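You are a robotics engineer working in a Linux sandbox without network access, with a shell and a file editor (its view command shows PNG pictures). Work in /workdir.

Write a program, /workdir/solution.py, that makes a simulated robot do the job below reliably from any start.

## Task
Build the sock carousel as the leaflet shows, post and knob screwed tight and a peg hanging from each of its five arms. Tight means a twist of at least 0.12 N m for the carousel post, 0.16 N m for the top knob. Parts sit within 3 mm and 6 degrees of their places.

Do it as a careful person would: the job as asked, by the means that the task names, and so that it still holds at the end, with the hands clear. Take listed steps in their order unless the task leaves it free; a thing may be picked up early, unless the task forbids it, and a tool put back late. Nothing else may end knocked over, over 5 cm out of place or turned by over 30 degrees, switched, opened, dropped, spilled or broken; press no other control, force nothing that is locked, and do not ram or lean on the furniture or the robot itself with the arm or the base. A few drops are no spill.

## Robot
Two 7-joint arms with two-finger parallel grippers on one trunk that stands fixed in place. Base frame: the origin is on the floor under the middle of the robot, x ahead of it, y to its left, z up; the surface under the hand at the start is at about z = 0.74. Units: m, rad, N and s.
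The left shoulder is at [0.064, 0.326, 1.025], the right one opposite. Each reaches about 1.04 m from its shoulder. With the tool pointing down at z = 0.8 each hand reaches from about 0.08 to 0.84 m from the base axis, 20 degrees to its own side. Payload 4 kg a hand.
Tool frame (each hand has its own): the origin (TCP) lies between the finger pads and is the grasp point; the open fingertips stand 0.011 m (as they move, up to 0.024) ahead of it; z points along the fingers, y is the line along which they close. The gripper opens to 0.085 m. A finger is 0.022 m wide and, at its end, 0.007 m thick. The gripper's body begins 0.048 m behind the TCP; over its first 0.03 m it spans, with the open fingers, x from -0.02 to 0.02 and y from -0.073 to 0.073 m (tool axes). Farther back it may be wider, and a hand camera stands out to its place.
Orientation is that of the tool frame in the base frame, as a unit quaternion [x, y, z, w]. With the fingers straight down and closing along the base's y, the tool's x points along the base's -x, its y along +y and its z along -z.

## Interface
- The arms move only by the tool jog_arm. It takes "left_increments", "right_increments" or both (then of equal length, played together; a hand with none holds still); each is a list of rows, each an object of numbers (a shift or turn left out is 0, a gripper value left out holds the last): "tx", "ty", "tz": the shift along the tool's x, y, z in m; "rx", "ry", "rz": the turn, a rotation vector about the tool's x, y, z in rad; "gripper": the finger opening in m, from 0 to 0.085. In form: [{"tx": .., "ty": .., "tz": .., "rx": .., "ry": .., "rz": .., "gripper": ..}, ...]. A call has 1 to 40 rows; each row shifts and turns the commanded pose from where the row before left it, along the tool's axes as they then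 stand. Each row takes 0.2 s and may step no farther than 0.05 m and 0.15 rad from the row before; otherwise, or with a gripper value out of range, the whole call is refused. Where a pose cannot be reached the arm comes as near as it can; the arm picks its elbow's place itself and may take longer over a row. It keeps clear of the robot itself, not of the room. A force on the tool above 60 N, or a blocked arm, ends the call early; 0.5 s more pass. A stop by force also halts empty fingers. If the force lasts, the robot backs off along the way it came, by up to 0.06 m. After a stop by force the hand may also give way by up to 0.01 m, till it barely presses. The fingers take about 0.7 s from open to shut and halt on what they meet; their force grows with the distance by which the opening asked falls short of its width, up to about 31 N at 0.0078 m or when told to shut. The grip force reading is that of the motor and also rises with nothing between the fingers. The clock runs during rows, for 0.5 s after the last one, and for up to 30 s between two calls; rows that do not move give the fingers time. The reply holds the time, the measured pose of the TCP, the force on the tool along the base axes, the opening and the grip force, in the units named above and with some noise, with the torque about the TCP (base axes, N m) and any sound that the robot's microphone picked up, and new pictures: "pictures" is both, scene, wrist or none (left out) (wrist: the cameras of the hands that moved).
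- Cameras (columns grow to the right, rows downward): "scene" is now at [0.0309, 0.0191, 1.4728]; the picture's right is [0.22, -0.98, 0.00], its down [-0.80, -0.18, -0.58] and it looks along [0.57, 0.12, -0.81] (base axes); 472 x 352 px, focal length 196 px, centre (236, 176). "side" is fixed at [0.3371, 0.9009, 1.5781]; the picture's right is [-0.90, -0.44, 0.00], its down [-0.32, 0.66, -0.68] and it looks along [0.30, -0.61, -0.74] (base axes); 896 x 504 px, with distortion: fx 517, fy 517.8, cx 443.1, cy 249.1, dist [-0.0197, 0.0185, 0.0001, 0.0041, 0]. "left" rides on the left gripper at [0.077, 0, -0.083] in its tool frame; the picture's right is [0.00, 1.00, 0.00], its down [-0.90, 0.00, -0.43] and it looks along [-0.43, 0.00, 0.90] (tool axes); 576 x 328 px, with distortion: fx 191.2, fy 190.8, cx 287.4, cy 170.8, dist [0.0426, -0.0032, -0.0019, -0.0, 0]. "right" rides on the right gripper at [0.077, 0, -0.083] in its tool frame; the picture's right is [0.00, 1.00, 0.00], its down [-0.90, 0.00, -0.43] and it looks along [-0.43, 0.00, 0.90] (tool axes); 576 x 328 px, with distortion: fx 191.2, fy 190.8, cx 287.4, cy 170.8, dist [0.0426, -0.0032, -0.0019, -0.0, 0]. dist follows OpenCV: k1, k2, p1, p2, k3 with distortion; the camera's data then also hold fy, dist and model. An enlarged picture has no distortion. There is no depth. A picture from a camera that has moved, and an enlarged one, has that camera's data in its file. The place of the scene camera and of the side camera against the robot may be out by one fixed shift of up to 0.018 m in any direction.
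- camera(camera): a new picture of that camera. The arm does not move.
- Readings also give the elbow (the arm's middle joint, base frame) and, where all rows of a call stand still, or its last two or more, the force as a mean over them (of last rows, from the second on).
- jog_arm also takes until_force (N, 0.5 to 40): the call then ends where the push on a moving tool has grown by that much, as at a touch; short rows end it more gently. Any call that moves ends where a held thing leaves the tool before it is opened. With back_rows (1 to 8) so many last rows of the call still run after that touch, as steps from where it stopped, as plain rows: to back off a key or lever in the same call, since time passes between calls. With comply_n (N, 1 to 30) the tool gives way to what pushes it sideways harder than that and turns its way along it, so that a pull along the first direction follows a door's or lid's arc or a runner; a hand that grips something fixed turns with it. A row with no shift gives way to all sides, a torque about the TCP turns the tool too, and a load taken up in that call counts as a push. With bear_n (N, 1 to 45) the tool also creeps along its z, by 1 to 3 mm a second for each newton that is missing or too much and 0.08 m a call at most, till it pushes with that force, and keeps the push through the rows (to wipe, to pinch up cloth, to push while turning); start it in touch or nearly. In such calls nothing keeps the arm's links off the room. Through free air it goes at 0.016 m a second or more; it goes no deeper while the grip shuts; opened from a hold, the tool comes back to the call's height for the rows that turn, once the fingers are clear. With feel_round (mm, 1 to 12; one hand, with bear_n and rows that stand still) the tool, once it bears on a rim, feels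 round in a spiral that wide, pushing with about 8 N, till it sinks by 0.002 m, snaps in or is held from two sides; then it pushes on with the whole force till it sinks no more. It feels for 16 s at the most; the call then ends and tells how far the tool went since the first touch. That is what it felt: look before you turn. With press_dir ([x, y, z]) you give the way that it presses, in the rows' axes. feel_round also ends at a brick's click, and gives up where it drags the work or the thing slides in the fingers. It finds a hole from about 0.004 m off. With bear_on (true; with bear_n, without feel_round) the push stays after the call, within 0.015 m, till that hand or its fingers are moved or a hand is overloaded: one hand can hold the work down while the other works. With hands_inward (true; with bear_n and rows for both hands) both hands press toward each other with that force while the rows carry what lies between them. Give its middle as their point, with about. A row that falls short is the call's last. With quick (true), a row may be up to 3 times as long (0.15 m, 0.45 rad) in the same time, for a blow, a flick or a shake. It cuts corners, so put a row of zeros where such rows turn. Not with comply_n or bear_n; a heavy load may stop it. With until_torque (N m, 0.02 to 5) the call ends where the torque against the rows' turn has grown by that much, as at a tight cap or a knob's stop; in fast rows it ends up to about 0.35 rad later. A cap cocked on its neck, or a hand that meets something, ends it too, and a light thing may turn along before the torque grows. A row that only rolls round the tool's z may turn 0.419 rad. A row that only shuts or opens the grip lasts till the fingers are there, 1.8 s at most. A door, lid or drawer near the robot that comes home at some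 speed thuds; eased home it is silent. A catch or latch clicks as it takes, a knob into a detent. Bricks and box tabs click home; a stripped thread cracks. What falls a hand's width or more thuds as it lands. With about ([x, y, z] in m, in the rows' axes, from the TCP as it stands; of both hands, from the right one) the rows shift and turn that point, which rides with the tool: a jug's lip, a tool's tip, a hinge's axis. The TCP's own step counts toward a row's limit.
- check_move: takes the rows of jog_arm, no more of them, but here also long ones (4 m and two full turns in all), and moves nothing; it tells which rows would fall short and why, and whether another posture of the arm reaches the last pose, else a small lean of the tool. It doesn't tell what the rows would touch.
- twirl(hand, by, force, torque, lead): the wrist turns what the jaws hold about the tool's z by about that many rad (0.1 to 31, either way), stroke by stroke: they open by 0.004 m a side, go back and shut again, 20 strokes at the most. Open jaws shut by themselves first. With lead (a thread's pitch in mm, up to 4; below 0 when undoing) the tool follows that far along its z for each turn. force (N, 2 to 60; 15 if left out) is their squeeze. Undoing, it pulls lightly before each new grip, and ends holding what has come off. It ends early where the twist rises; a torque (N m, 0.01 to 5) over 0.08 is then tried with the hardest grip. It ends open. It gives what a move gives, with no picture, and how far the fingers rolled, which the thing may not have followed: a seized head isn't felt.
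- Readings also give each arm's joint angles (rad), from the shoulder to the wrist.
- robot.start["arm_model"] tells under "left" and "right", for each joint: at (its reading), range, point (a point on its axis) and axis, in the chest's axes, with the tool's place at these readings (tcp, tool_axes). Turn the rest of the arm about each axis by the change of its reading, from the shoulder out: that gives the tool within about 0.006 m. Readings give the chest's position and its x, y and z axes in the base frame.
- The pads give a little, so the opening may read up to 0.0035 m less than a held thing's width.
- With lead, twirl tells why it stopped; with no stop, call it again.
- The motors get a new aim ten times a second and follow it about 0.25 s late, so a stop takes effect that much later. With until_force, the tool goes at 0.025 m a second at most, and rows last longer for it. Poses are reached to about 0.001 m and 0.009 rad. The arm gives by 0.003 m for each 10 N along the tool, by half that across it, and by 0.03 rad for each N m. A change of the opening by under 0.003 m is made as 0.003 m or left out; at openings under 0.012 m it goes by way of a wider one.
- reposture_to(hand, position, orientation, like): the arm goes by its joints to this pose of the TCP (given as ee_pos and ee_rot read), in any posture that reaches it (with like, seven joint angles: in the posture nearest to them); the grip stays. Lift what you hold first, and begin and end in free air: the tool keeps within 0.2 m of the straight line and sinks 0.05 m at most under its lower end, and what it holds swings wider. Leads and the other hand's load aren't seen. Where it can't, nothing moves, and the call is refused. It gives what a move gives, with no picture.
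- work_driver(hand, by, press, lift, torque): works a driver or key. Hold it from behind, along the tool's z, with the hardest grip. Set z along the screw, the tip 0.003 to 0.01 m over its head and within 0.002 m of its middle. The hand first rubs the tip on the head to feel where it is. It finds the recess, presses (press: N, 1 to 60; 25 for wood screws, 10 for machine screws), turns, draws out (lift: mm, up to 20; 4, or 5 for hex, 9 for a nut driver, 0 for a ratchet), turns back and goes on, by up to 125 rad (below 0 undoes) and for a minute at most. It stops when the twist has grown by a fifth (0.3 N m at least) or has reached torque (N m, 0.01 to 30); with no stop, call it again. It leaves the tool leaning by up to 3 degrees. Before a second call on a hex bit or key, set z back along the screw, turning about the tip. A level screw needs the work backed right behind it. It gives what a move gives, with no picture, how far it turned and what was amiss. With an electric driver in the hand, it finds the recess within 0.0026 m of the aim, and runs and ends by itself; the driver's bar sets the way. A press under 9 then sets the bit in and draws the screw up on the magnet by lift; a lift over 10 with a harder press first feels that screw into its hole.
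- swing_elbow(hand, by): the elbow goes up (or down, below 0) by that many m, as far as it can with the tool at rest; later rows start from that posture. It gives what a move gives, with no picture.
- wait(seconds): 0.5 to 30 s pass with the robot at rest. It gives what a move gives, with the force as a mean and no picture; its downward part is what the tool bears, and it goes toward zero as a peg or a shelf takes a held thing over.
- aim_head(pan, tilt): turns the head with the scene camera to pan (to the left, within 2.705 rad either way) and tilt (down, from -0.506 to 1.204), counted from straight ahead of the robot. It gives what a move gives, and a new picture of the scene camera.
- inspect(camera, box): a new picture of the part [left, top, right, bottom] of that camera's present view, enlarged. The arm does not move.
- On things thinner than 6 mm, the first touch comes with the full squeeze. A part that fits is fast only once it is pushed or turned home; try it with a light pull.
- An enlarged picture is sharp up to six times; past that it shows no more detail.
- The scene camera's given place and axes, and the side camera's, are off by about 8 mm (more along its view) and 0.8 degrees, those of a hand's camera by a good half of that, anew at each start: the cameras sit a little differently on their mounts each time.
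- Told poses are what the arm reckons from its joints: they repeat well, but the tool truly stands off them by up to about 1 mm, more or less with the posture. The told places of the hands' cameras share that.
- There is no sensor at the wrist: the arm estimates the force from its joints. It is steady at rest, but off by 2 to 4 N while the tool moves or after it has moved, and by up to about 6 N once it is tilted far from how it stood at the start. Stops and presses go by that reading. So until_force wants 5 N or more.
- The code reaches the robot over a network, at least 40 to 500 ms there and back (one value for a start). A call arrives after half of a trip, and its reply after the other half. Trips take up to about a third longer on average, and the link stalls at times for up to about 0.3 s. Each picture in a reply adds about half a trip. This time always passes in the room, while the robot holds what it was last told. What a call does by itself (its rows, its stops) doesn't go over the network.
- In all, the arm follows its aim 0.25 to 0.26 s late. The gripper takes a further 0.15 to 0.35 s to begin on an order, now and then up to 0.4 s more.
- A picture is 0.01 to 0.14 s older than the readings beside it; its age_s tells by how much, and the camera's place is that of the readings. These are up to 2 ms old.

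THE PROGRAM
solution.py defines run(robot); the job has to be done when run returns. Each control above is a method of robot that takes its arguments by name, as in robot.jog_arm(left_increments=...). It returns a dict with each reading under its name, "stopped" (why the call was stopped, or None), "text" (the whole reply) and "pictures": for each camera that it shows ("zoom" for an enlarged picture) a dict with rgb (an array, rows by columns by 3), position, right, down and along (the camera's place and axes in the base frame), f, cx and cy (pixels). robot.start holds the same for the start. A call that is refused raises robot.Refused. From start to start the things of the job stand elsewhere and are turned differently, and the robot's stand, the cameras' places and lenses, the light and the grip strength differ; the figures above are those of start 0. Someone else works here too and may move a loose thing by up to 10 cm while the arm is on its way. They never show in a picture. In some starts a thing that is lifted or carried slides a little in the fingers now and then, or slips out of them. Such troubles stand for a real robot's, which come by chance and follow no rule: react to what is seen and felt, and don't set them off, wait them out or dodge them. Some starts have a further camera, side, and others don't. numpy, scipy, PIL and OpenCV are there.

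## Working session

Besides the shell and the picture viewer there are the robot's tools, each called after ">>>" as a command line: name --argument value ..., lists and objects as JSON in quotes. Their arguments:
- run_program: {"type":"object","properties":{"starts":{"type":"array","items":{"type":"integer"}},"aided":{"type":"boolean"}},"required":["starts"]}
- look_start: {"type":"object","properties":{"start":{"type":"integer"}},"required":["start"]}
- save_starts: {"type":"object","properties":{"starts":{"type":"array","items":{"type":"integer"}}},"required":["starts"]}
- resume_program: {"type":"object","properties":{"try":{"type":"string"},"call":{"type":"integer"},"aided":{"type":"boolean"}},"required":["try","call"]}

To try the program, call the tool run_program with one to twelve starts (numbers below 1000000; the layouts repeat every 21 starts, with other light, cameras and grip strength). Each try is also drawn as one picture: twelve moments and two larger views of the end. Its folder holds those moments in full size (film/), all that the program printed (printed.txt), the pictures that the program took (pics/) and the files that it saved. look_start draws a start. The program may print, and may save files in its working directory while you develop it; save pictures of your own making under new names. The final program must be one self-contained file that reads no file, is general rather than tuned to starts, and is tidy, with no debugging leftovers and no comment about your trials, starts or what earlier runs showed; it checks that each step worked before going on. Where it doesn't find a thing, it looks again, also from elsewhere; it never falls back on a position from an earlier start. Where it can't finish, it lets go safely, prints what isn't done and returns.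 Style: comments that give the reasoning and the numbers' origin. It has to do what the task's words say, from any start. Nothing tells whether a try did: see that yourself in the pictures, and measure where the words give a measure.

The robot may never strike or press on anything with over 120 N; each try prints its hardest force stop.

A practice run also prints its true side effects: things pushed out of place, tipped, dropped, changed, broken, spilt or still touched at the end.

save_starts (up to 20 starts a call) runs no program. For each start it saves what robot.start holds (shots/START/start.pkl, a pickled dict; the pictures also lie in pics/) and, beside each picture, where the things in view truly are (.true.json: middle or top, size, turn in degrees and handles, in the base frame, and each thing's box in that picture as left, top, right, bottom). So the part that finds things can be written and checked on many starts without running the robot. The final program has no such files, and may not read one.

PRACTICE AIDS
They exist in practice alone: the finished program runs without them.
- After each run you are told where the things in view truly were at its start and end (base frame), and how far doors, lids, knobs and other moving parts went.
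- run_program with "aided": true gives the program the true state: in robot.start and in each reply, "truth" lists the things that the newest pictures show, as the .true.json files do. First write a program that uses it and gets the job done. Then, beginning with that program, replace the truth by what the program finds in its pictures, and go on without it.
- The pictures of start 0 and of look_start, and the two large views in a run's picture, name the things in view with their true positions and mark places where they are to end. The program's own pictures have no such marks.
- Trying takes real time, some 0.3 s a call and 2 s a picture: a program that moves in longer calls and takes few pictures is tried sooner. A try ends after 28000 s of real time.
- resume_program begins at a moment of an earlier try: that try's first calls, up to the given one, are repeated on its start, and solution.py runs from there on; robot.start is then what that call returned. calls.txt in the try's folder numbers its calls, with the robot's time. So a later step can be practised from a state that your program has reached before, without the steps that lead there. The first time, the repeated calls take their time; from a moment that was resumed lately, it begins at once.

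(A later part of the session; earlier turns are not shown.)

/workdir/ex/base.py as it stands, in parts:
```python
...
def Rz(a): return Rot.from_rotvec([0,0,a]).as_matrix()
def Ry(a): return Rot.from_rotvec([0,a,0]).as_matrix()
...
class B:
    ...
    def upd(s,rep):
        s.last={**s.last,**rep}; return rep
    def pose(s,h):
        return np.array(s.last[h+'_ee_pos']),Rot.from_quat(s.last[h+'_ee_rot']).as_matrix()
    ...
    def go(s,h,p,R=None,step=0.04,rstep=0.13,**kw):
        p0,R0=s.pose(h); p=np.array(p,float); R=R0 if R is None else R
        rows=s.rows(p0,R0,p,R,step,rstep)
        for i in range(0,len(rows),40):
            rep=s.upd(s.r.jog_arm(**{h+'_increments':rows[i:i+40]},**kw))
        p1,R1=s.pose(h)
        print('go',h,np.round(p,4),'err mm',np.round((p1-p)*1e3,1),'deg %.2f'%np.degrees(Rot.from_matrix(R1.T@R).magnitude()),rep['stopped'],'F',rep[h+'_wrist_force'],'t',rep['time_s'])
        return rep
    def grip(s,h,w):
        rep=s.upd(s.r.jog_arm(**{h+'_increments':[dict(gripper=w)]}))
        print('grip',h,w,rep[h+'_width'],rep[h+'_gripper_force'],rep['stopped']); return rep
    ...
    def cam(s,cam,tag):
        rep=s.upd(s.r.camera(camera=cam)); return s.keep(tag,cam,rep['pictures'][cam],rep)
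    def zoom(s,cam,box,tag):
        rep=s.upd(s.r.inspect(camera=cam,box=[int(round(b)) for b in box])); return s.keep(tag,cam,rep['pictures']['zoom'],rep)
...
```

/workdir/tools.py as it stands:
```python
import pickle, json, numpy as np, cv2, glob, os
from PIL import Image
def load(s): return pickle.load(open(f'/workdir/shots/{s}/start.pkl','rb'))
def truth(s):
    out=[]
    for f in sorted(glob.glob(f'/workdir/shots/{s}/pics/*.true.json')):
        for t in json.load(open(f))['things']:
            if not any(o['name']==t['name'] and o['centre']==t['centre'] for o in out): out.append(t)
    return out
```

>>> run_program --starts '[0]' --aided true

```text
start 0: the program ran to its end; ended at 24 s after 27 calls; force stops 0; side effects: sd peg rack was pushed out of place; picture: runs/003_start0/film.png
truly, at the start (base frame, m): iron foot middle [0.731, 0.127, 0.761], turned 175.0 degrees; carousel hub middle [0.514, 0.289, 0.752], turned 153.0 degrees; carousel arm middle [0.54, 0.028, 0.747], turned -69.0 degrees; hanging peg middle [0.606, -0.048, 0.749], turned -1.0 degrees; carousel arm middle [0.579, 0.443, 0.759], turned 78.0 degrees; hanging peg middle [0.623, -0.286, 0.749], turned -151.0 degrees; carousel arm middle [0.346, 0.133, 0.747], turned -97.0 degrees; hanging peg middle [0.417, -0.207, 0.749], turned -158.0 degrees; carousel arm middle [0.438, 0.526, 0.747], turned 79.0 degrees; hanging peg middle [0.801, -0.059, 0.749], turned -50.0 degrees; carousel arm middle [0.482, 0.181, 0.747], turned 174.0 degrees; hanging peg middle [0.431, 0.01, 0.749], turned -117.0 degrees; locking disc middle [0.43, -0.109, 0.745], turned -2.0 degrees; carousel post middle [0.759, -0.229, 0.755], turned 18.0 degrees; top knob middle [0.317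, 0.343, 0.752], turned 46.0 degrees; peg rack middle [0.6, -0.155, 0.771], turned -90.0 degrees
truly, at the end (base frame, m): iron foot middle [0.731, 0.127, 0.761], turned 175.0 degrees; carousel hub middle [0.514, 0.289, 0.752], turned 153.0 degrees; carousel arm middle [0.54, 0.028, 0.747], turned -69.0 degrees; hanging peg middle [0.606, -0.048, 0.749], turned -1.0 degrees; carousel arm middle [0.579, 0.443, 0.759], turned 78.0 degrees; hanging peg middle [0.623, -0.286, 0.749], turned -151.0 degrees; carousel arm middle [0.346, 0.133, 0.747], turned -97.0 degrees; hanging peg middle [0.417, -0.207, 0.749], turned -158.0 degrees; carousel arm middle [0.438, 0.526, 0.747], turned 79.0 degrees; hanging peg middle [0.801, -0.059, 0.749], turned -50.0 degrees; carousel arm middle [0.482, 0.181, 0.747], turned 174.0 degrees; hanging peg middle [0.431, 0.01, 0.749], turned -117.0 degrees; locking disc middle [0.43, -0.109, 0.745], turned -2.0 degrees; carousel post middle [0.759, -0.229, 0.755], turned 18.0 degrees; top knob middle [0.317, 0.343, 0.752], turned 46.0 degrees; holder block middle [0.67, -0.04, 0.751], turned -90.0 degrees
'f': 510.1, 'cx': 286.4, 'cy': 296.3, 'age_s': 0.101, 'rgb': (326, 576, 3)}
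go left [0.4856 0.2108 0.807 ] err mm [-0.8  0.  -0.5] deg 0.55 None F [2.6, 2.0, 0.3] t 5.5
{'position': array([0.4756, 0.1343, 0.8881]), 'right': array([-0.9923,  0.1242, -0.0025]), 'down': array([0.1107, 0.8928, 0.4367]), 'along': array([ 0.0565,  0.433 , -0.8996]), 'f': 346.5, 'cx': 288.6, 'cy': 206.5, 'age_s': 0.108, 'rgb': (326, 576, 3)}
go left [0.761 0.127 0.851] err mm [-53.2  19.   -7.8] deg 16.80 None F [-0.4, 0.0, 0.7] t 8.7
{'position': array([0.6338, 0.1244, 0.9246]), 'right': array([-0.2896,  0.9572, -0.0066]), 'down': array([0.8625, 0.2639, 0.4318]), 'along': array([ 0.415 ,  0.1194, -0.902 ]), 'f': 343.7, 'cx': 331.5, 'cy': 138.7, 'age_s': 0.111, 'rgb': (326, 576, 3)}
go left [0.731 0.127 0.831] err mm [-22.6  19.1  11.1] deg 16.33 None F [-0.3, 0.8, 1.2] t 9.8
{'position': array([0.6346, 0.125 , 0.9239]), 'right': array([-0.2809,  0.9598, -0.0065]), 'down': array([0.8647, 0.256 , 0.432 ]), 'along': array([ 0.4163,  0.1157, -0.9018]), 'f': 1152.8, 'cx': 443.8, 'cy': 47.3, 'age_s': 0.12, 'rgb': (326, 576, 3)}
go left [0.66 0.36 0.98] err mm [ 0.1 -0.9  0.8] deg 0.57 None F [0.7, -0.4, -1.1] t 12.2
go left [0.45 0.36 0.98] err mm [-0.2 -0.8  0.1] deg 0.73 None F [1.6, 0.4, 0.1] t 14.3
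go right [ 0.48  -0.109  0.805] err mm [1.1 0.5 4.8] deg 0.58 None F [-1.9, -1.5, 8.9] t 16.4
{'position': array([ 0.4032, -0.1074,  0.8917]), 'right': array([ 0.0019,  0.9999, -0.0108]), 'down': array([0.8994, 0.003 , 0.437 ]), 'along': array([ 0.437 , -0.0105, -0.8993]), 'f': 591.0, 'cx': 287.7, 'cy': 325.6, 'age_s': 0.11, 'rgb': (326, 576, 3)}
go right [ 0.4756 -0.0126  0.809 ] err mm [ 0.  -0.5  0.3] deg 0.25 None F [1.7, -2.3, 10.0] t 18.1
{'position': array([0.4068, 0.0227, 0.8924]), 'right': array([ 0.4517,  0.8922, -0.0016]), 'down': array([ 0.8058, -0.4072,  0.4301]), 'along': array([ 0.383 , -0.1955, -0.9028]), 'f': 517.9, 'cx': 289.0, 'cy': 295.8, 'age_s': 0.111, 'rgb': (326, 576, 3)}
go right [ 0.5  -0.15  0.95] err mm [-0.6 -2.  -5.6] deg 0.84 None F [-0.9, 0.5, -1.5] t 20.2
go right [ 0.7748 -0.2764  0.845 ] err mm [ 0.6  1.  -0.6] deg 0.24 None F [-0.3, -1.0, -0.5] t 23.2
{'position': array([ 0.7509, -0.2019,  0.9272]), 'right': array([ 0.9479,  0.3184, -0.0025]), 'down': array([ 0.2884, -0.855 ,  0.4311]), 'along': array([ 0.1351, -0.4093, -0.9024]), 'f': 265.4, 'cx': 289.1, 'cy': 229.0, 'age_s': 0.125, 'rgb': (326, 576, 3)}
1.39 times; it has an f, cx and cy of its own
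```

```bash
cd /workdir/runs/003_start0; ls . pics film; cat printed.txt | cut -c1-250 | head -60; cat calls.txt | cut -c1-200
```

```text
.:
000_hub.pkl
001_hub_z.pkl
002_arm.pkl
003_arm_z.pkl
004_foot.pkl
005_foot_z.pkl
006_stud.pkl
007_stud_z.pkl
008_leaf.pkl
009_leaf_z.pkl
010_disc.pkl
011_disc_z.pkl
012_peg.pkl
013_peg_z.pkl
014_post.pkl
015_post_z.pkl
calls.txt
film
film.png
pics
printed.txt
solution.py

film:
00_0s.png
01_0s.png
02_5s.png
03_5s.png
04_12s.png
05_12s.png
06_18s.png
07_18s.png
08_23s.png
09_23s.png
10_24s.png
11_24s.png

pics:
000_left.json
000_left.png
000_right.json
000_right.png
000_scene.json
000_scene.png
000_side.json
000_side.png
003_left.json
003_left.png
004_zoom.json
004_zoom.png
007_left.json
007_left.png
008_zoom.json
008_zoom.png
010_left.json
010_left.png
011_zoom.json
011_zoom.png
013_left.json
013_left.png
014_zoom.json
014_zoom.png
017_left.json
017_left.png
018_zoom.json
018_zoom.png
021_right.json
021_right.png
022_zoom.json
022_zoom.png
025_right.json
025_right.png
026_zoom.json
026_zoom.png
030_right.json
030_right.png
031_zoom.json
031_zoom.png
[{'name': 'iron foot', 'centre': [0.731, 0.127, 0.761], 'size': [0.16, 0.16, 0.042], 'yaw': 175.0, 'tilt': 0, 'foot_top_z': [0.74, 0.782]}, {'name': 'carousel hub', 'centre': [0.514, 0.289, 0.752], 'size': [0.057, 0.058, 0.025], 'yaw': 153.0, 'tilt':
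{'stopped': None, 'text': 'left hand would fall short: row 1 (row 1: joint 1 at its end (1 is at the shoulder); short by 0.368 m and 0.0 rad; no clear posture reaches the last pose from here)', 'left hand would fall short': 'row 1 (row 1: joint 1 at 
go left [0.564 0.289 0.812] err mm [ 0.5 -0.2 -0.7] deg 0.26 None F [0.1, 0.4, 1.7] t 2.1
{'position': array([0.4874, 0.2892, 0.8934]), 'right': array([-5.0e-04,  1.0e+00, -3.9e-03]), 'down': array([0.9022, 0.0021, 0.4313]), 'along': array([ 0.4313, -0.0033, -0.9022]), 'f': 510.1, 'cx': 286.4, 'cy': 296.3, 'age_s': 0.101, 'rgb': (326, 576
go left [0.4856 0.2108 0.807 ] err mm [-0.8  0.  -0.5] deg 0.55 None F [2.6, 2.0, 0.3] t 5.5
{'position': array([0.4756, 0.1343, 0.8881]), 'right': array([-0.9923,  0.1242, -0.0025]), 'down': array([0.1107, 0.8928, 0.4367]), 'along': array([ 0.0565,  0.433 , -0.8996]), 'f': 346.5, 'cx': 288.6, 'cy': 206.5, 'age_s': 0.108, 'rgb': (326, 576, 3
go left [0.761 0.127 0.851] err mm [-53.2  19.   -7.8] deg 16.80 None F [-0.4, 0.0, 0.7] t 8.7
{'position': array([0.6338, 0.1244, 0.9246]), 'right': array([-0.2896,  0.9572, -0.0066]), 'down': array([0.8625, 0.2639, 0.4318]), 'along': array([ 0.415 ,  0.1194, -0.902 ]), 'f': 343.7, 'cx': 331.5, 'cy': 138.7, 'age_s': 0.111, 'rgb': (326, 576, 3
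go left [0.731 0.127 0.831] err mm [-22.6  19.1  11.1] deg 16.33 None F [-0.3, 0.8, 1.2] t 9.8
{'position': array([0.6346, 0.125 , 0.9239]), 'right': array([-0.2809,  0.9598, -0.0065]), 'down': array([0.8647, 0.256 , 0.432 ]), 'along': array([ 0.4163,  0.1157, -0.9018]), 'f': 1152.8, 'cx': 443.8, 'cy': 47.3, 'age_s': 0.12, 'rgb': (326, 576, 3)
go left [0.66 0.36 0.98] err mm [ 0.1 -0.9  0.8] deg 0.57 None F [0.7, -0.4, -1.1] t 12.2
go left [0.45 0.36 0.98] err mm [-0.2 -0.8  0.1] deg 0.73 None F [1.6, 0.4, 0.1] t 14.3
go right [ 0.48  -0.109  0.805] err mm [1.1 0.5 4.8] deg 0.58 None F [-1.9, -1.5, 8.9] t 16.4
{'position': array([ 0.4032, -0.1074,  0.8917]), 'right': array([ 0.0019,  0.9999, -0.0108]), 'down': array([0.8994, 0.003 , 0.437 ]), 'along': array([ 0.437 , -0.0105, -0.8993]), 'f': 591.0, 'cx': 287.7, 'cy': 325.6, 'age_s': 0.11, 'rgb': (326, 576,
go right [ 0.4756 -0.0126  0.809 ] err mm [ 0.  -0.5  0.3] deg 0.25 None F [1.7, -2.3, 10.0] t 18.1
{'position': array([0.4068, 0.0227, 0.8924]), 'right': array([ 0.4517,  0.8922, -0.0016]), 'down': array([ 0.8058, -0.4072,  0.4301]), 'along': array([ 0.383 , -0.1955, -0.9028]), 'f': 517.9, 'cx': 289.0, 'cy': 295.8, 'age_s': 0.111, 'rgb': (326, 576
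go right [ 0.5  -0.15  0.95] err mm [-0.6 -2.  -5.6] deg 0.84 None F [-0.9, 0.5, -1.5] t 20.2
go right [ 0.7748 -0.2764  0.845 ] err mm [ 0.6  1.  -0.6] deg 0.24 None F [-0.3, -1.0, -0.5] t 23.2
{'position': array([ 0.7509, -0.2019,  0.9272]), 'right': array([ 0.9479,  0.3184, -0.0025]), 'down': array([ 0.2884, -0.855 ,  0.4311]), 'along': array([ 0.1351, -0.4093, -0.9024]), 'f': 265.4, 'cx': 289.1, 'cy': 229.0, 'age_s': 0.125, 'rgb': (326, 
1.39 times; it has an f, cx and cy of its own
1 0.1 s check_move
2 2.1 s jog_arm
3 2.2 s camera
4 2.4 s inspect
5 5.5 s jog_arm
6 5.6 s camera
7 5.8 s inspect
8 8.7 s jog_arm
9 8.8 s camera
10 8.9 s inspect
11 9.8 s jog_arm
12 9.9 s camera
13 10.1 s inspect
14 12.2 s jog_arm
15 12.3 s camera
16 12.5 s inspect
17 14.3 s jog_arm
18 16.4 s jog_arm
19 16.5 s camera
20 16.6 s inspect
21 18.1 s jog_arm
22 18.2 s camera
23 18.4 s inspect
24 20.2 s jog_arm
25 23.2 s jog_arm
26 23.3 s camera
27 23.5 s inspect
```

View /workdir/runs/003_start0/film.png

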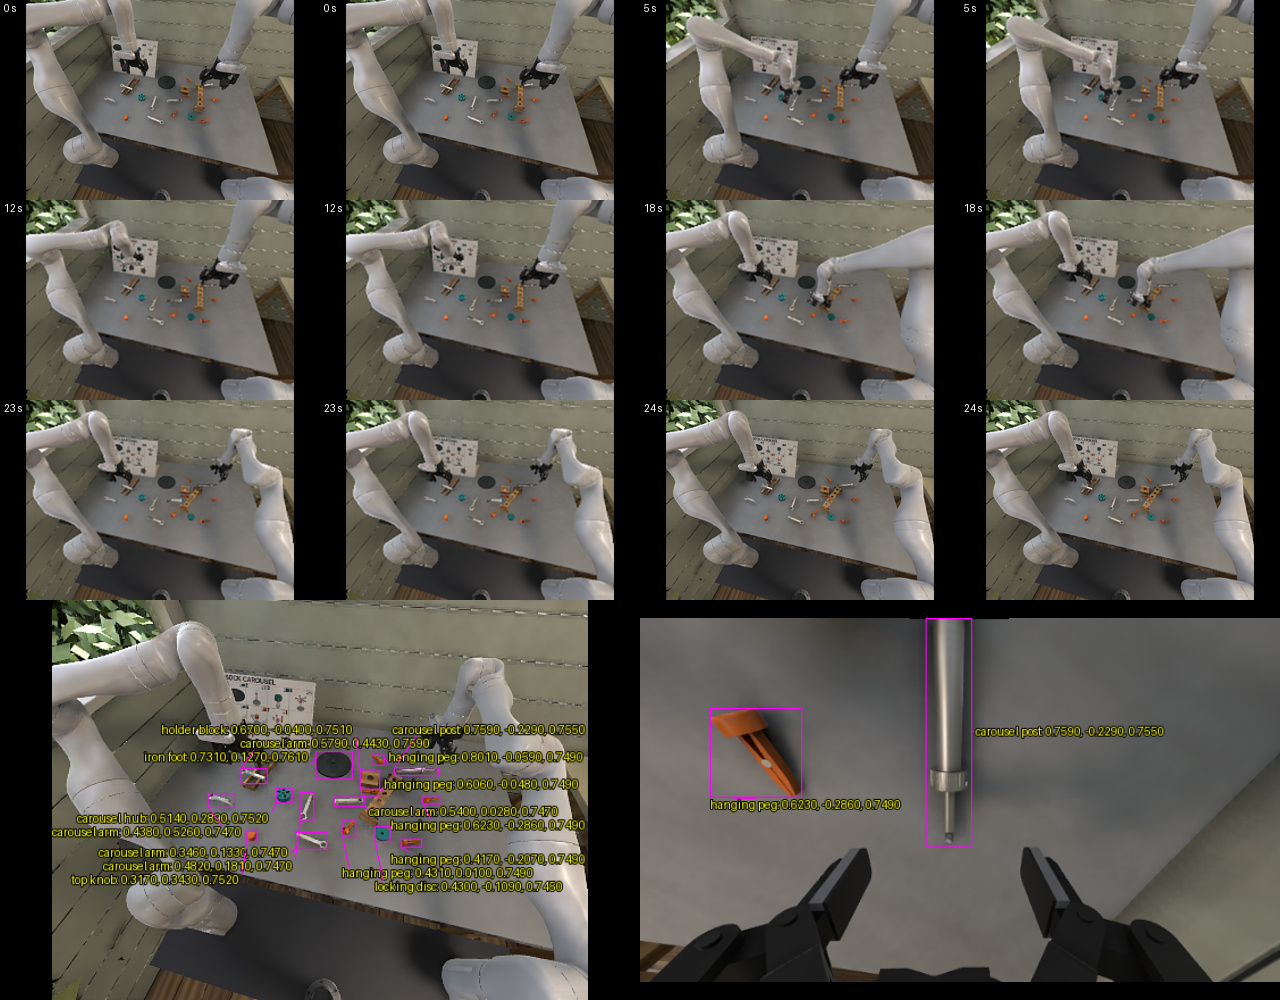

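```bash
cd /workdir; cat >> tools.py <<'E'
def sheet(ims,out,cols=3,w=None):
    ims=[np.array(Image.open(i).convert('RGB')) if isinstance(i,str) else i for i in ims]
    if w: ims=[cv2.resize(i,(w,int(i.shape[0]*w/i.shape[1])),interpolation=cv2.INTER_AREA if w<i.shape[1] else cv2.INTER_CUBIC) for i in ims]
    H=max(i.shape[0] for i in ims);W=max(i.shape[1] for i in ims)
    rows=(len(ims)+cols-1)//cols
    S=np.zeros((rows*H,cols*W,3),np.uint8)
    for k,i in enumerate(ims): S[k//cols*H:k//cols*H+i.shape[0],k%cols*W:k%cols*W+i.shape[1]]=i
    Image.fromarray(S).save(out)
E
python3 -c "
from tools import *
sheet(sorted(glob.glob('runs/003_start0/pics/*zoom.png'))+['runs/003_start0/pics/003_left.png'],'v/a.png')"; tail -32 runs/003_start0/printed.txt | cut -c1-300 | tail -5; sed -n 2p runs/003_start0/printed.txt
```

```text
{'position': array([0.4068, 0.0227, 0.8924]), 'right': array([ 0.4517,  0.8922, -0.0016]), 'down': array([ 0.8058, -0.4072,  0.4301]), 'along': array([ 0.383 , -0.1955, -0.9028]), 'f': 517.9, 'cx': 289.0, 'cy': 295.8, 'age_s': 0.111, 'rgb': (326, 576, 3)}
go right [ 0.5  -0.15  0.95] err mm [-0.6 -2.  -5.6] deg 0.84 None F [-0.9, 0.5, -1.5] t 20.2
go right [ 0.7748 -0.2764  0.845 ] err mm [ 0.6  1.  -0.6] deg 0.24 None F [-0.3, -1.0, -0.5] t 23.2
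{'position': array([ 0.7509, -0.2019,  0.9272]), 'right': array([ 0.9479,  0.3184, -0.0025]), 'down': array([ 0.2884, -0.855 ,  0.4311]), 'along': array([ 0.1351, -0.4093, -0.9024]), 'f': 265.4, 'cx': 289.1, 'cy': 229.0, 'age_s': 0.125, 'rgb': (326, 576, 3)}
1.39 times; it has an f, cx and cy of its own
{'stopped': None, 'text': 'left hand would fall short: row 1 (row 1: joint 1 at its end (1 is at the shoulder); short by 0.368 m and 0.0 rad; no clear posture reaches the last pose from here)', 'left hand would fall short': 'row 1 (row 1: joint 1 at its end (1 is at the shoulder); short by 0.368 m and 0.0 rad; no clear posture reaches the last pose from here)', 'truth': [{'name': 'iron foot', 'centre': [0.731, 0.127, 0.761], 'size': [0.16, 0.16, 0.042], 'yaw': 175.0, 'tilt': 0, 'foot_top_z': [0.74, 0.782]}, {'name': 'carousel hub', 'centre': [0.514, 0.289, 0.752], 'size': [0.057, 0.058, 0.025], 'yaw': 153.0, 'tilt': 0, 'foot_top_z': [0.74, 0.765]}, {'name': 'carousel arm', 'centre': [0.54, 0.028, 0.747], 'size': [0.118, 0.026, 0.03], 'yaw': -69.0, 'tilt': 10, 'foot_top_z': [0.722, 0.772]}, {'name': 'hanging peg', 'centre': [0.606, -0.048, 0.749], 'size': [0.026, 0.026, 0.069], 'yaw': -1.0, 'tilt': 80, 'foot_top_z': [0.73, 0.768]}, {'name': 'carousel arm', 'centre': [0.579, 0.443, 0.759], 'size': [0.118, 0.026, 0.03], 'yaw': 78.0, 'tilt': 0, 'foot_top_z': [0.744, 0.774]}, {'name': 'hanging peg', 'centre': [0.623, -0.286, 0.749], 'size': [0.026, 0.026, 0.069], 'yaw': -151.0, 'tilt': 80, 'foot_top_z': [0.73, 0.768]}, {'name': 'carousel arm', 'centre': [0.346, 0.133, 0.747], 'size': [0.118, 0.026, 0.03], 'yaw': -97.0, 'tilt': 10, 'foot_top_z': [0.722, 0.772]}, {'name': 'hanging peg', 'centre': [0.417, -0.207, 0.749], 'size': [0.026, 0.026, 0.069], 'yaw': -158.0, 'tilt': 80, 'foot_top_z':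 [0.73, 0.768]}, {'name': 'carousel arm', 'centre': [0.438, 0.526, 0.747], 'size': [0.118, 0.026, 0.03], 'yaw': 79.0, 'tilt': 10, 'foot_top_z': [0.722, 0.772]}, {'name': 'hanging peg', 'centre': [0.801, -0.059, 0.749], 'size': [0.026, 0.026, 0.069], 'yaw': -50.0, 'tilt': 80, 'foot_top_z': [0.73, 0.768]}, {'name': 'carousel arm', 'centre': [0.482, 0.181, 0.747], 'size': [0.118, 0.026, 0.03], 'yaw': 174.0, 'tilt': 10, 'foot_top_z': [0.722, 0.772]}, {'name': 'hanging peg', 'centre': [0.431, 0.01, 0.749], 'size': [0.026, 0.026, 0.069], 'yaw': -117.0, 'tilt': 80, 'foot_top_z': [0.73, 0.768]}, {'name': 'locking disc', 'centre': [0.43, -0.109, 0.745], 'size': [0.054, 0.051, 0.01], 'yaw': -2.0, 'tilt': 0, 'foot_top_z': [0.74, 0.75]}, {'name': 'carousel post', 'centre': [0.759, -0.229, 0.755], 'size': [0.03, 0.03, 0.184], 'yaw': 18.0, 'tilt': 89, 'foot_top_z': [0.734, 0.776]}, {'name': 'top knob', 'centre': [0.317, 0.343, 0.752], 'size': [0.032, 0.032, 0.024], 'yaw': 46.0, 'tilt': 0, 'foot_top_z': [0.74, 0.764]}, {'name': 'peg rack', 'centre': [0.6, -0.155, 0.771], 'size': [0.07, 0.224, 0.062], 'yaw': -90.0, 'tilt': 0, 'foot_top_z': [0.74, 0.802]}], 'pictures': {}}
```

View /workdir/v/a.png

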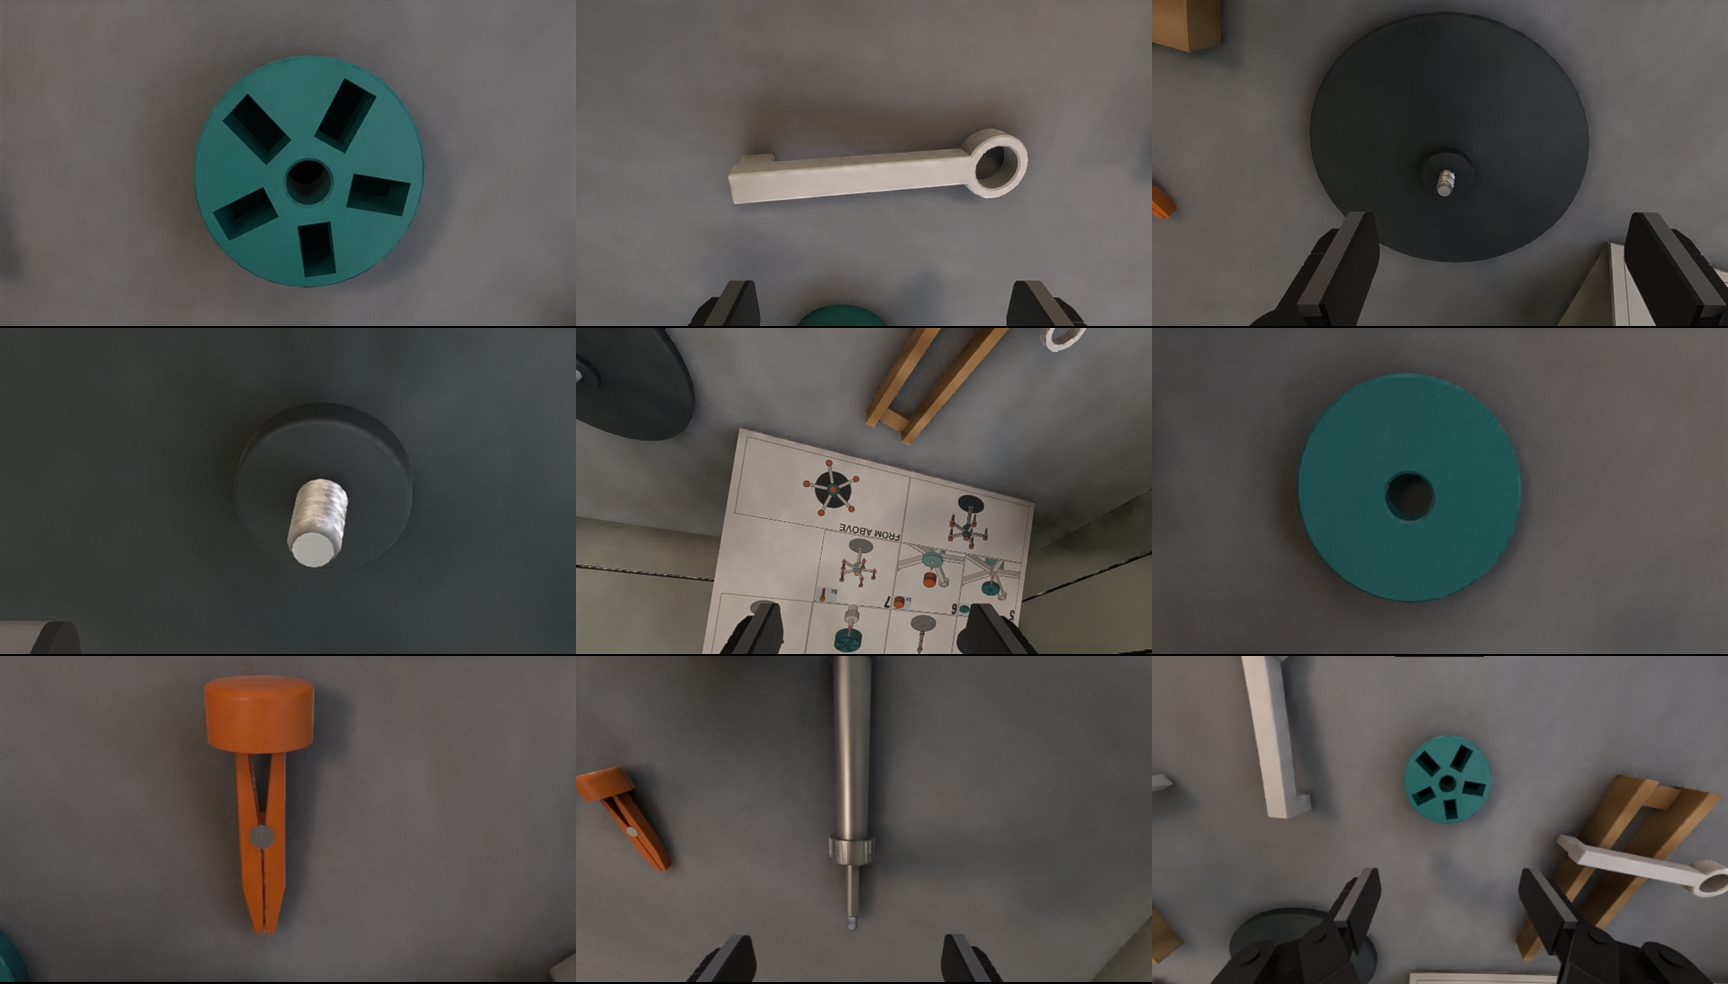

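```bash
cd /workdir; cat > ex/kin0.py <<'E'
from tools import *
from scipy.spatial.transform import Rotation as Rot
np.set_printoptions(precision=4,suppress=True,linewidth=200)
def zero(m):
    P=np.array(m['point']);A=np.array(m['axis']);A/=np.linalg.norm(A,axis=1)[:,None];t=np.array(m['tcp']);X=np.array(m['tool_axes']).T
    for i in range(7):
        R=Rot.from_rotvec(-m['at'][i]*A[i]).as_matrix()
        P[i+1:]=(P[i+1:]-P[i])@R.T+P[i];A[i+1:]=A[i+1:]@R.T;t=R@(t-P[i])+P[i];X=R@X
    return P,A,t,X
for s in range(21):
    d=load(s); print(s,d['left_joint angles'],d['right_joint angles'])
for s in (0,5):
  for h in ('left','right'):
    P,A,t,X=zero(load(s)['arm_model'][h]); print(h); print(np.hstack([P,A])); print(t,X.ravel())
for s in range(0,40,4):
    d=load(s)
    for c in ('left','right','scene'):
        p=d['pictures'][c]
        if c!='scene':
            R=Rot.from_quat(d[c+'_ee_rot']).as_matrix()
            print(s,c,p['rgb'].shape,p['f'],p['cx'],p['cy'],p.get('fy'),p.get('dist'),p.get('model'),R.T@(p['position']-np.array(d[c+'_ee_pos'])),R.T@p['along'])
        else: print(s,c,p['rgb'].shape,p['f'],p['position'],p.get('dist'))
E
PYTHONPATH=. python3 ex/kin0.py
```

```text
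Traceback (most recent call last):
  File "/workdir/ex/kin0.py", line 1, in <module>
    from tools import *
  File "/workdir/tools.py", line 1, in <module>
    import pickle, json, numpy as np, cv2, glob, os
ModuleNotFoundError: No module named 'cv2'
```

```bash
cd /workdir; echo $PYTHONPATH; PYTHONPATH=.:$PYTHONPATH python3 ex/kin0.py
```

```text
0 [2.426, -0.813, 1.447, 1.571, 0.808, 1.66, 2.201] [-0.065, 0.349, -0.745, 1.445, 0.236, 1.436, 2.459]
1 [-0.042, 0.555, -0.724, 1.278, 0.361, 1.436, 2.489] [-0.681, 0.679, -1.436, 1.592, 0.675, 1.471, 2.342]
2 [0.066, 0.26, -0.471, 1.487, 0.122, 1.422, 2.606] [-0.328, 0.52, -0.948, 1.435, 0.422, 1.401, 2.515]
3 [-0.323, 0.398, -0.702, 1.592, 0.267, 1.251, 2.717] [-0.518, 0.585, -1.134, 1.606, 0.546, 1.304, 2.442]
4 [-0.279, 0.478, -0.853, 1.403, 0.36, 1.419, 2.569] [-0.124, 0.321, -0.77, 1.464, 0.223, 1.445, 2.491]
5 [0.237, 0.616, -0.461, 1.159, 0.264, 1.422, 2.48] [-0.618, 0.688, -1.141, 1.433, 0.623, 1.414, 2.613]
6 [-0.037, 0.346, -0.372, 1.408, 0.126, 1.408, 2.805] [-0.314, 0.487, -0.923, 1.365, 0.386, 1.473, 2.553]
7 [-0.082, 0.499, -0.595, 1.484, 0.288, 1.246, 2.594] [-0.51, 0.593, -0.998, 1.473, 0.501, 1.349, 2.621]
8 [-0.625, 0.593, -1.021, 1.438, 0.506, 1.391, 2.735] [0.145, 0.599, -0.543, 1.23, 0.3, 1.391, 2.478]
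9 [-0.574, 0.74, -1.196, 1.389, 0.682, 1.461, 2.543] [-0.475, 0.518, -1.08, 1.491, 0.461, 1.405, 2.515]
10 [-0.176, 0.476, -0.658, 1.532, 0.3, 1.236, 2.615] [-0.201, 0.309, -0.829, 1.496, 0.227, 1.435, 2.508]
11 [-0.714, 0.424, -1.206, 1.47, 0.396, 1.515, 2.658] [-0.199, 0.574, -0.841, 1.468, 0.435, 1.293, 2.461]
12 [-0.044, 0.335, -0.368, 1.396, 0.12, 1.433, 2.82] [-0.45, 0.565, -1.121, 1.477, 0.511, 1.415, 2.452]
13 [0.255, 0.354, -0.396, 1.342, 0.134, 1.471, 2.499] [-0.728, 0.623, -1.452, 1.539, 0.618, 1.524, 2.414]
14 [0.365, 0.476, -0.358, 1.452, 0.169, 1.244, 2.4] [-0.819, 0.677, -1.548, 1.628, 0.679, 1.511, 2.37]
15 [0.054, 0.478, -0.459, 1.351, 0.211, 1.36, 2.628] [-0.731, 0.586, -1.429, 1.504, 0.583, 1.548, 2.456]
16 [-0.476, 0.419, -0.96, 1.464, 0.342, 1.435, 2.651] [0.059, 0.597, -0.672, 1.222, 0.36, 1.44, 2.454]
17 [0.229, 0.382, -0.456, 1.396, 0.169, 1.401, 2.459] [-0.318, 0.538, -0.89, 1.546, 0.431, 1.265, 2.508]
18 [0.161, 0.49, 0.887, 1.372, -0.379, 1.454, -2.429] [0.632, 0.476, 1.337, 1.618, -0.468, 1.421, -2.388]
19 [-0.56, 0.487, -1.056, 1.621, 0.44, 1.293, 2.571] [-0.41, 0.553, -1.108, 1.401, 0.492, 1.482, 2.464]
20 [-0.019, 0.562, -0.675, 1.33, 0.347, 1.367, 2.491] [-0.637, 0.613, -1.372, 1.501, 0.602, 1.513, 2.409]
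left
[[ 0.06    0.33   -0.1284  0.      0.     -1.    ]
 [ 0.06    0.3354  0.      0.0001  1.      0.    ]
 [ 0.0599  0.3418  0.2104 -0.0001 -0.      1.    ]
 [ 0.0599  0.3353  0.4208  0.0002  1.      0.0001]
 [ 0.0599  0.3289  0.6292 -0.0001 -0.0001  1.    ]
 [ 0.0599  0.3287  0.7352  0.0001  1.      0.0001]
 [ 0.0599  0.3285  0.9027 -0.0002 -0.0001  1.    ]]
[0.0598 0.3285 1.0447] [-1.     -0.0002 -0.0002  0.0001 -1.     -0.0001 -0.0002 -0.0001  1.    ]
right
[[ 0.06   -0.33   -0.1284  0.      0.      1.    ]
 [ 0.06   -0.3354  0.      0.      1.      0.    ]
 [ 0.06   -0.3417  0.2104 -0.      0.     -1.    ]
 [ 0.06   -0.3354  0.4207 -0.      1.     -0.    ]
 [ 0.06   -0.329   0.6291 -0.     -0.0001 -1.    ]
 [ 0.06   -0.3288  0.735  -0.0001  1.     -0.0001]
 [ 0.06   -0.3286  0.9024 -0.0001 -0.0001 -1.    ]]
[ 0.0601 -0.3285  1.0445] [-1.      0.0002  0.0001 -0.0002 -1.      0.0001  0.0001  0.0001  1.    ]
left
[[ 0.06    0.33   -0.1284  0.      0.     -1.    ]
 [ 0.06    0.3354 -0.      0.0001  1.      0.    ]
 [ 0.06    0.3417  0.2103 -0.      0.      1.    ]
 [ 0.06    0.3354  0.4207  0.0001  1.      0.    ]
 [ 0.06    0.329   0.6291 -0.      0.      1.    ]
 [ 0.06    0.3288  0.735   0.0002  1.      0.    ]
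 [ 0.06    0.3286  0.9024 -0.      0.0001  1.    ]]
[0.0601 0.3286 1.0445] [-1.     -0.0001 -0.      0.0001 -1.      0.0001 -0.      0.0001  1.    ]
right
[[ 0.06   -0.33   -0.1284  0.      0.      1.    ]
 [ 0.06   -0.3354  0.      0.      1.      0.    ]
 [ 0.06   -0.3417  0.2104 -0.0001 -0.     -1.    ]
 [ 0.06   -0.3353  0.4208 -0.      1.     -0.    ]
 [ 0.0601 -0.3289  0.6292 -0.0002 -0.0001 -1.    ]
 [ 0.0601 -0.3288  0.7351 -0.      1.     -0.    ]
 [ 0.0601 -0.3286  0.9026 -0.0002  0.     -1.    ]]
[ 0.0601 -0.3286  1.0446] [-1.     -0.      0.0002  0.     -1.     -0.      0.0002 -0.      1.    ]
0 left (328, 576, 3) 191.2 287.4 170.8 190.8 [ 0.0426 -0.0032 -0.0019 -0.      0.    ] radial [ 0.0766  0.0002 -0.0818] [-0.4315 -0.0008  0.9022]
0 right (328, 576, 3) 191.2 287.4 170.8 190.8 [ 0.0426 -0.0032 -0.0019 -0.      0.    ] radial [ 0.0771  0.0005 -0.0831] [-0.4299  0.0001  0.903 ]
0 scene (352, 472, 3) 196.3 [0.0309 0.0191 1.4728] None
4 left (328, 576, 3) 191.2 287.4 170.8 190.8 [ 0.0426 -0.0032 -0.0019 -0.      0.    ] radial [ 0.0773 -0.0001 -0.0822] [-0.4303 -0.0009  0.9027]
4 right (328, 576, 3) 191.2 287.4 170.8 190.8 [ 0.0426 -0.0032 -0.0019 -0.      0.    ] radial [ 0.077  -0.0008 -0.0827] [-0.4303 -0.0005  0.9026]
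4 scene (352, 472, 3) 180.2 [0.0365 0.0041 1.4768] None
8 left (328, 576, 3) 191.2 287.4 170.8 190.8 [ 0.0426 -0.0032 -0.0019 -0.      0.    ] radial [ 0.0768 -0.0003 -0.0817] [-0.4291 -0.0003  0.9032]
8 right (328, 576, 3) 191.2 287.4 170.8 190.8 [ 0.0426 -0.0032 -0.0019 -0.      0.    ] radial [ 0.076  -0.0002 -0.0827] [-0.43   -0.0003  0.9028]
8 scene (352, 472, 3) 214.1 [0.0362 0.008  1.4768] None
12 left (328, 576, 3) 191.2 287.4 170.8 190.8 [ 0.0426 -0.0032 -0.0019 -0.      0.    ] radial [ 0.0764 -0.0002 -0.0818] [-0.429   0.0006  0.9033]
12 right (328, 576, 3) 191.2 287.4 170.8 190.8 [ 0.0426 -0.0032 -0.0019 -0.      0.    ] radial [ 0.077   0.0007 -0.0825] [-0.4291 -0.0003  0.9034]
12 scene (352, 472, 3) 195.3 [ 0.0286 -0.0026  1.4681] None
16 left (328, 576, 3) 191.2 287.4 170.8 190.8 [ 0.0426 -0.0032 -0.0019 -0.      0.    ] radial [ 0.0768  0.0001 -0.0819] [-0.4306 -0.0003  0.9026]
16 right (328, 576, 3) 191.2 287.4 170.8 190.8 [ 0.0426 -0.0032 -0.0019 -0.      0.    ] radial [ 0.0771  0.0008 -0.0829] [-0.4293 -0.0003  0.9032]
16 scene (352, 472, 3) 186.9 [0.0357 0.0017 1.4758] None
20 left (328, 576, 3) 191.2 287.4 170.8 190.8 [ 0.0426 -0.0032 -0.0019 -0.      0.    ] radial [ 0.077 -0.    -0.082] [-0.43   -0.0015  0.9029]
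20 right (328, 576, 3) 191.2 287.4 170.8 190.8 [ 0.0426 -0.0032 -0.0019 -0.      0.    ] radial [ 0.0767  0.0006 -0.0825] [-0.4314 -0.0008  0.9022]
20 scene (352, 472, 3) 178.4 [0.0323 0.0006 1.472 ] None
24 left (328, 576, 3) 191.2 287.4 170.8 190.8 [ 0.0426 -0.0032 -0.0019 -0.      0.    ] radial [ 0.0764  0.0002 -0.0822] [-0.4306 -0.0013  0.9026]
24 right (328, 576, 3) 191.2 287.4 170.8 190.8 [ 0.0426 -0.0032 -0.0019 -0.      0.    ] radial [ 0.077   0.0006 -0.0825] [-0.4301 -0.0011  0.9028]
24 scene (352, 472, 3) 202.7 [0.0295 0.0181 1.4709] None
28 left (328, 576, 3) 191.2 287.4 170.8 190.8 [ 0.0426 -0.0032 -0.0019 -0.      0.    ] radial [ 0.0768  0.     -0.0819] [-0.4292  0.0009  0.9032]
28 right (328, 576, 3) 191.2 287.4 170.8 190.8 [ 0.0426 -0.0032 -0.0019 -0.      0.    ] radial [ 0.0775  0.     -0.0834] [-0.4289  0.002   0.9034]
28 scene (352, 472, 3) 196.5 [ 0.0349 -0.0142  1.4761] None
32 left (328, 576, 3) 191.2 287.4 170.8 190.8 [ 0.0426 -0.0032 -0.0019 -0.      0.    ] radial [ 0.0753 -0.0001 -0.0774] [-0.4305  0.0007  0.9026]
32 right (328, 576, 3) 191.2 287.4 170.8 190.8 [ 0.0426 -0.0032 -0.0019 -0.      0.    ] radial [ 0.0768 -0.0011 -0.0823] [-0.4308  0.0007  0.9025]
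32 scene (352, 472, 3) 203.7 [0.0303 0.0222 1.4728] None
36 left (328, 576, 3) 191.2 287.4 170.8 190.8 [ 0.0426 -0.0032 -0.0019 -0.      0.    ] radial [ 0.0766  0.0005 -0.0817] [-0.4308 -0.0009  0.9025]
36 right (328, 576, 3) 191.2 287.4 170.8 190.8 [ 0.0426 -0.0032 -0.0019 -0.      0.    ] radial [ 0.0777 -0.0002 -0.0829] [-0.431   0.001   0.9023]
36 scene (352, 472, 3) 195.8 [ 0.03   -0.0162  1.4712] None
```

```bash
cd /workdir; cat > ex/kin.py <<'E'
class Arm:
    def __init__(s,start,h):
        m=start['arm_model'][h]; C=np.array(start['chest position'])
        P=np.array(m['point']);A=np.array(m['axis']);A/=np.linalg.norm(A,axis=1)[:,None];t=np.array(m['tcp']);X=np.array(m['tool_axes']).T
        for i in range(7):
            R=Rot.from_rotvec(-m['at'][i]*A[i]).as_matrix()
            P[i+1:]=(P[i+1:]-P[i])@R.T+P[i];A[i+1:]=A[i+1:]@R.T;t=R@(t-P[i])+P[i];X=R@X
        s.P=P+C;s.A=A;s.t=t+C;s.X=Rot.from_matrix(X).as_matrix();s.rng=np.array(m['range'])
        s.S=np.array([s.P[0,0],s.P[0,1],s.P[1,2]]);s.l1=P[3,2]-P[1,2];s.l2=P[5,2]-P[3,2];s.l3=t[2]-P[5,2]
        s.sg=np.sign(A[::2,2]); s.side=np.sign(s.S[1])
    def fk(s,q):
        R=np.eye(3);t=np.zeros(3);P=[];A=[]
        for i in range(7):
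            P.append(R@s.P[i]+t);A.append(R@s.A[i])
            Ri=Rot.from_rotvec(q[i]*s.A[i]).as_matrix()
            t=t+R@(s.P[i]-Ri@s.P[i]);R=R@Ri
        return R@s.t+t,R@s.X,np.array(P),np.array(A)
    def swivel(s,q):
        p,R,P,A=s.fk(q); n=P[5]-s.S;n/=np.linalg.norm(n)
        u=np.array([0,0,1.])-n[2]*n;u/=np.linalg.norm(u);v=np.cross(u,n)*s.side
        e=P[3]-s.S; return np.arctan2(e@v,e@u)
    def ik(s,p,R,sw=0.3):
        W=p-s.l3*R[:,2];d=np.linalg.norm(W-s.S)
        if d>=s.l1+s.l2: return None
        n=(W-s.S)/d;u=np.array([0,0,1.])-n[2]*n;u/=np.linalg.norm(u);v=np.cross(u,n)*s.side
        a=(d*d+s.l1**2-s.l2**2)/(2*d);E=s.S+a*n+np.sqrt(s.l1**2-a*a)*(np.cos(sw)*u+np.sin(sw)*v)
        e=(E-s.S)/s.l1;a1=np.arctan2(e[1],e[0]);q2=np.arccos(e[2]);M=Rz(a1)@Ry(q2)
        f=M.T@(W-E)/s.l2;a3=np.arctan2(f[1],f[0]);q4=np.arccos(f[2]);M=M@Rz(a3)@Ry(q4)
        T=M.T@R@s.X.T;a5=np.arctan2(T[1,2],T[0,2]);q6=np.arccos(T[2,2]);a7=np.arctan2(T[2,1],-T[2,0])
        return np.array([a1*s.sg[0],q2,a3*s.sg[1],q4,a5*s.sg[2],q6,a7*s.sg[3]])
OUT=np.diag([1.,-1,-1])
def tool(yaw,tilt=0,az=0):
    return Rot.from_rotvec(tilt*np.array([np.sin(az),-np.cos(az),0])).as_matrix()@Rz(yaw)@OUT
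E
cat > ex/e2.py <<'E'
np.set_printoptions(precision=3,suppress=True,linewidth=200)
def run(robot):
    b=B(robot); K={h:Arm(robot.start,h) for h in('left','right')}
    def st(h,tag):
        q=np.array(b.last[h+'_joint angles']); p,R=b.pose(h)
        print('   ',tag,h,q,'sw %.2f'%K[h].swivel(q),'t',b.last['time_s'],'fkerr',(K[h].fk(q)[0]-p)*1e3,b.last['stopped'])
    def rp(h,p,R,sw=0.3):
        q=K[h].ik(np.array(p),R,sw); print('reposture',h,p,q)
        try:
            rep=b.upd(robot.reposture_to(hand=h,position=list(p),orientation=Rot.from_matrix(R).as_quat().tolist(),like=q.tolist()))
            p1,R1=b.pose(h); print('   err',(p1-p)*1e3,np.degrees(Rot.from_matrix(R1.T@R).magnitude()),rep['text'].split('\n')[-2:])
        except robot.Refused as e: print('refused',e)
        st(h,'rp')
    for pan in(1.2,-1.0):
        rep=robot.aim_head(pan=pan,tilt=0.5)
    st('left','s');st('right','s')
    rp('left',[0.45,0.33,1.05],tool(0))
    rp('right',[0.35,-0.45,1.05],tool(0))
    h='left'
    for p,R in [([0.7,0.1,0.9],tool(0)),([0.8,0.0,0.9],tool(0)),([0.6,0.0,0.9],tool(0,0.8,0)),([0.6,0.0,0.9],tool(0,0.8,-1.57)),([0.6,0.1,0.9],tool(0,0.7,1.57)),([0.5,0.2,0.9],tool(0,0.5,3.14)),([0.5,0.2,0.9],tool(1.5)),([0.5,0.2,0.9],tool(2.8)),([0.5,0.2,0.9],tool(1.5)),([0.5,0.2,0.9],tool(0)),([0.5,0.2,0.9],tool(-2.5)),([0.35,0.0,0.9],tool(-1)),([0.35,0.4,0.9],tool(0)),([0.45,0.33,1.05],tool(0))]:
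        b.go(h,p,R); st(h,'go')
        p1,R1=b.pose(h)
    for i in range(3):
        b.upd(robot.jog_arm(left_increments=[dict(tx=0.0)]*3)); st(h,'still'); print(b.pose(h)[0]*1e3,b.last['left_ee_rot'])
    for d in (0.0003,0.0003,0.0003,-0.001,0.002):
        b.upd(robot.jog_arm(left_increments=[dict(tx=d)])); print(d,b.pose(h)[0]*1e3,b.last['left_ee_rot'])
    rp('left',[0.5,0.2,0.95],tool(1.0),0.0)
    rp('left',[0.5,0.2,0.95],tool(-2.0),0.6)
    b.go(h,[0.5,0.2,0.9]); st(h,'go')
    rp('left',[0.5,0.25,1.0],tool(0),0.3)
    print(b.last['text'])
    # the gripper's shape, from the other hand
    rp('right',[0.5,-0.1,1.12],Rz(1.57)@Ry(-1.1)@OUT,0.3)
    b.cam('right','g1')
    b.go('left',[0.5,0.25,1.0],tool(1.57))
    b.cam('right','g2')
    b.grip('left',0.026)
    b.cam('right','g3')
    b.cam('left','g4')
E
cat ex/base.py ex/kin.py ex/e2.py > solution.py
```

```text
(no output)
```

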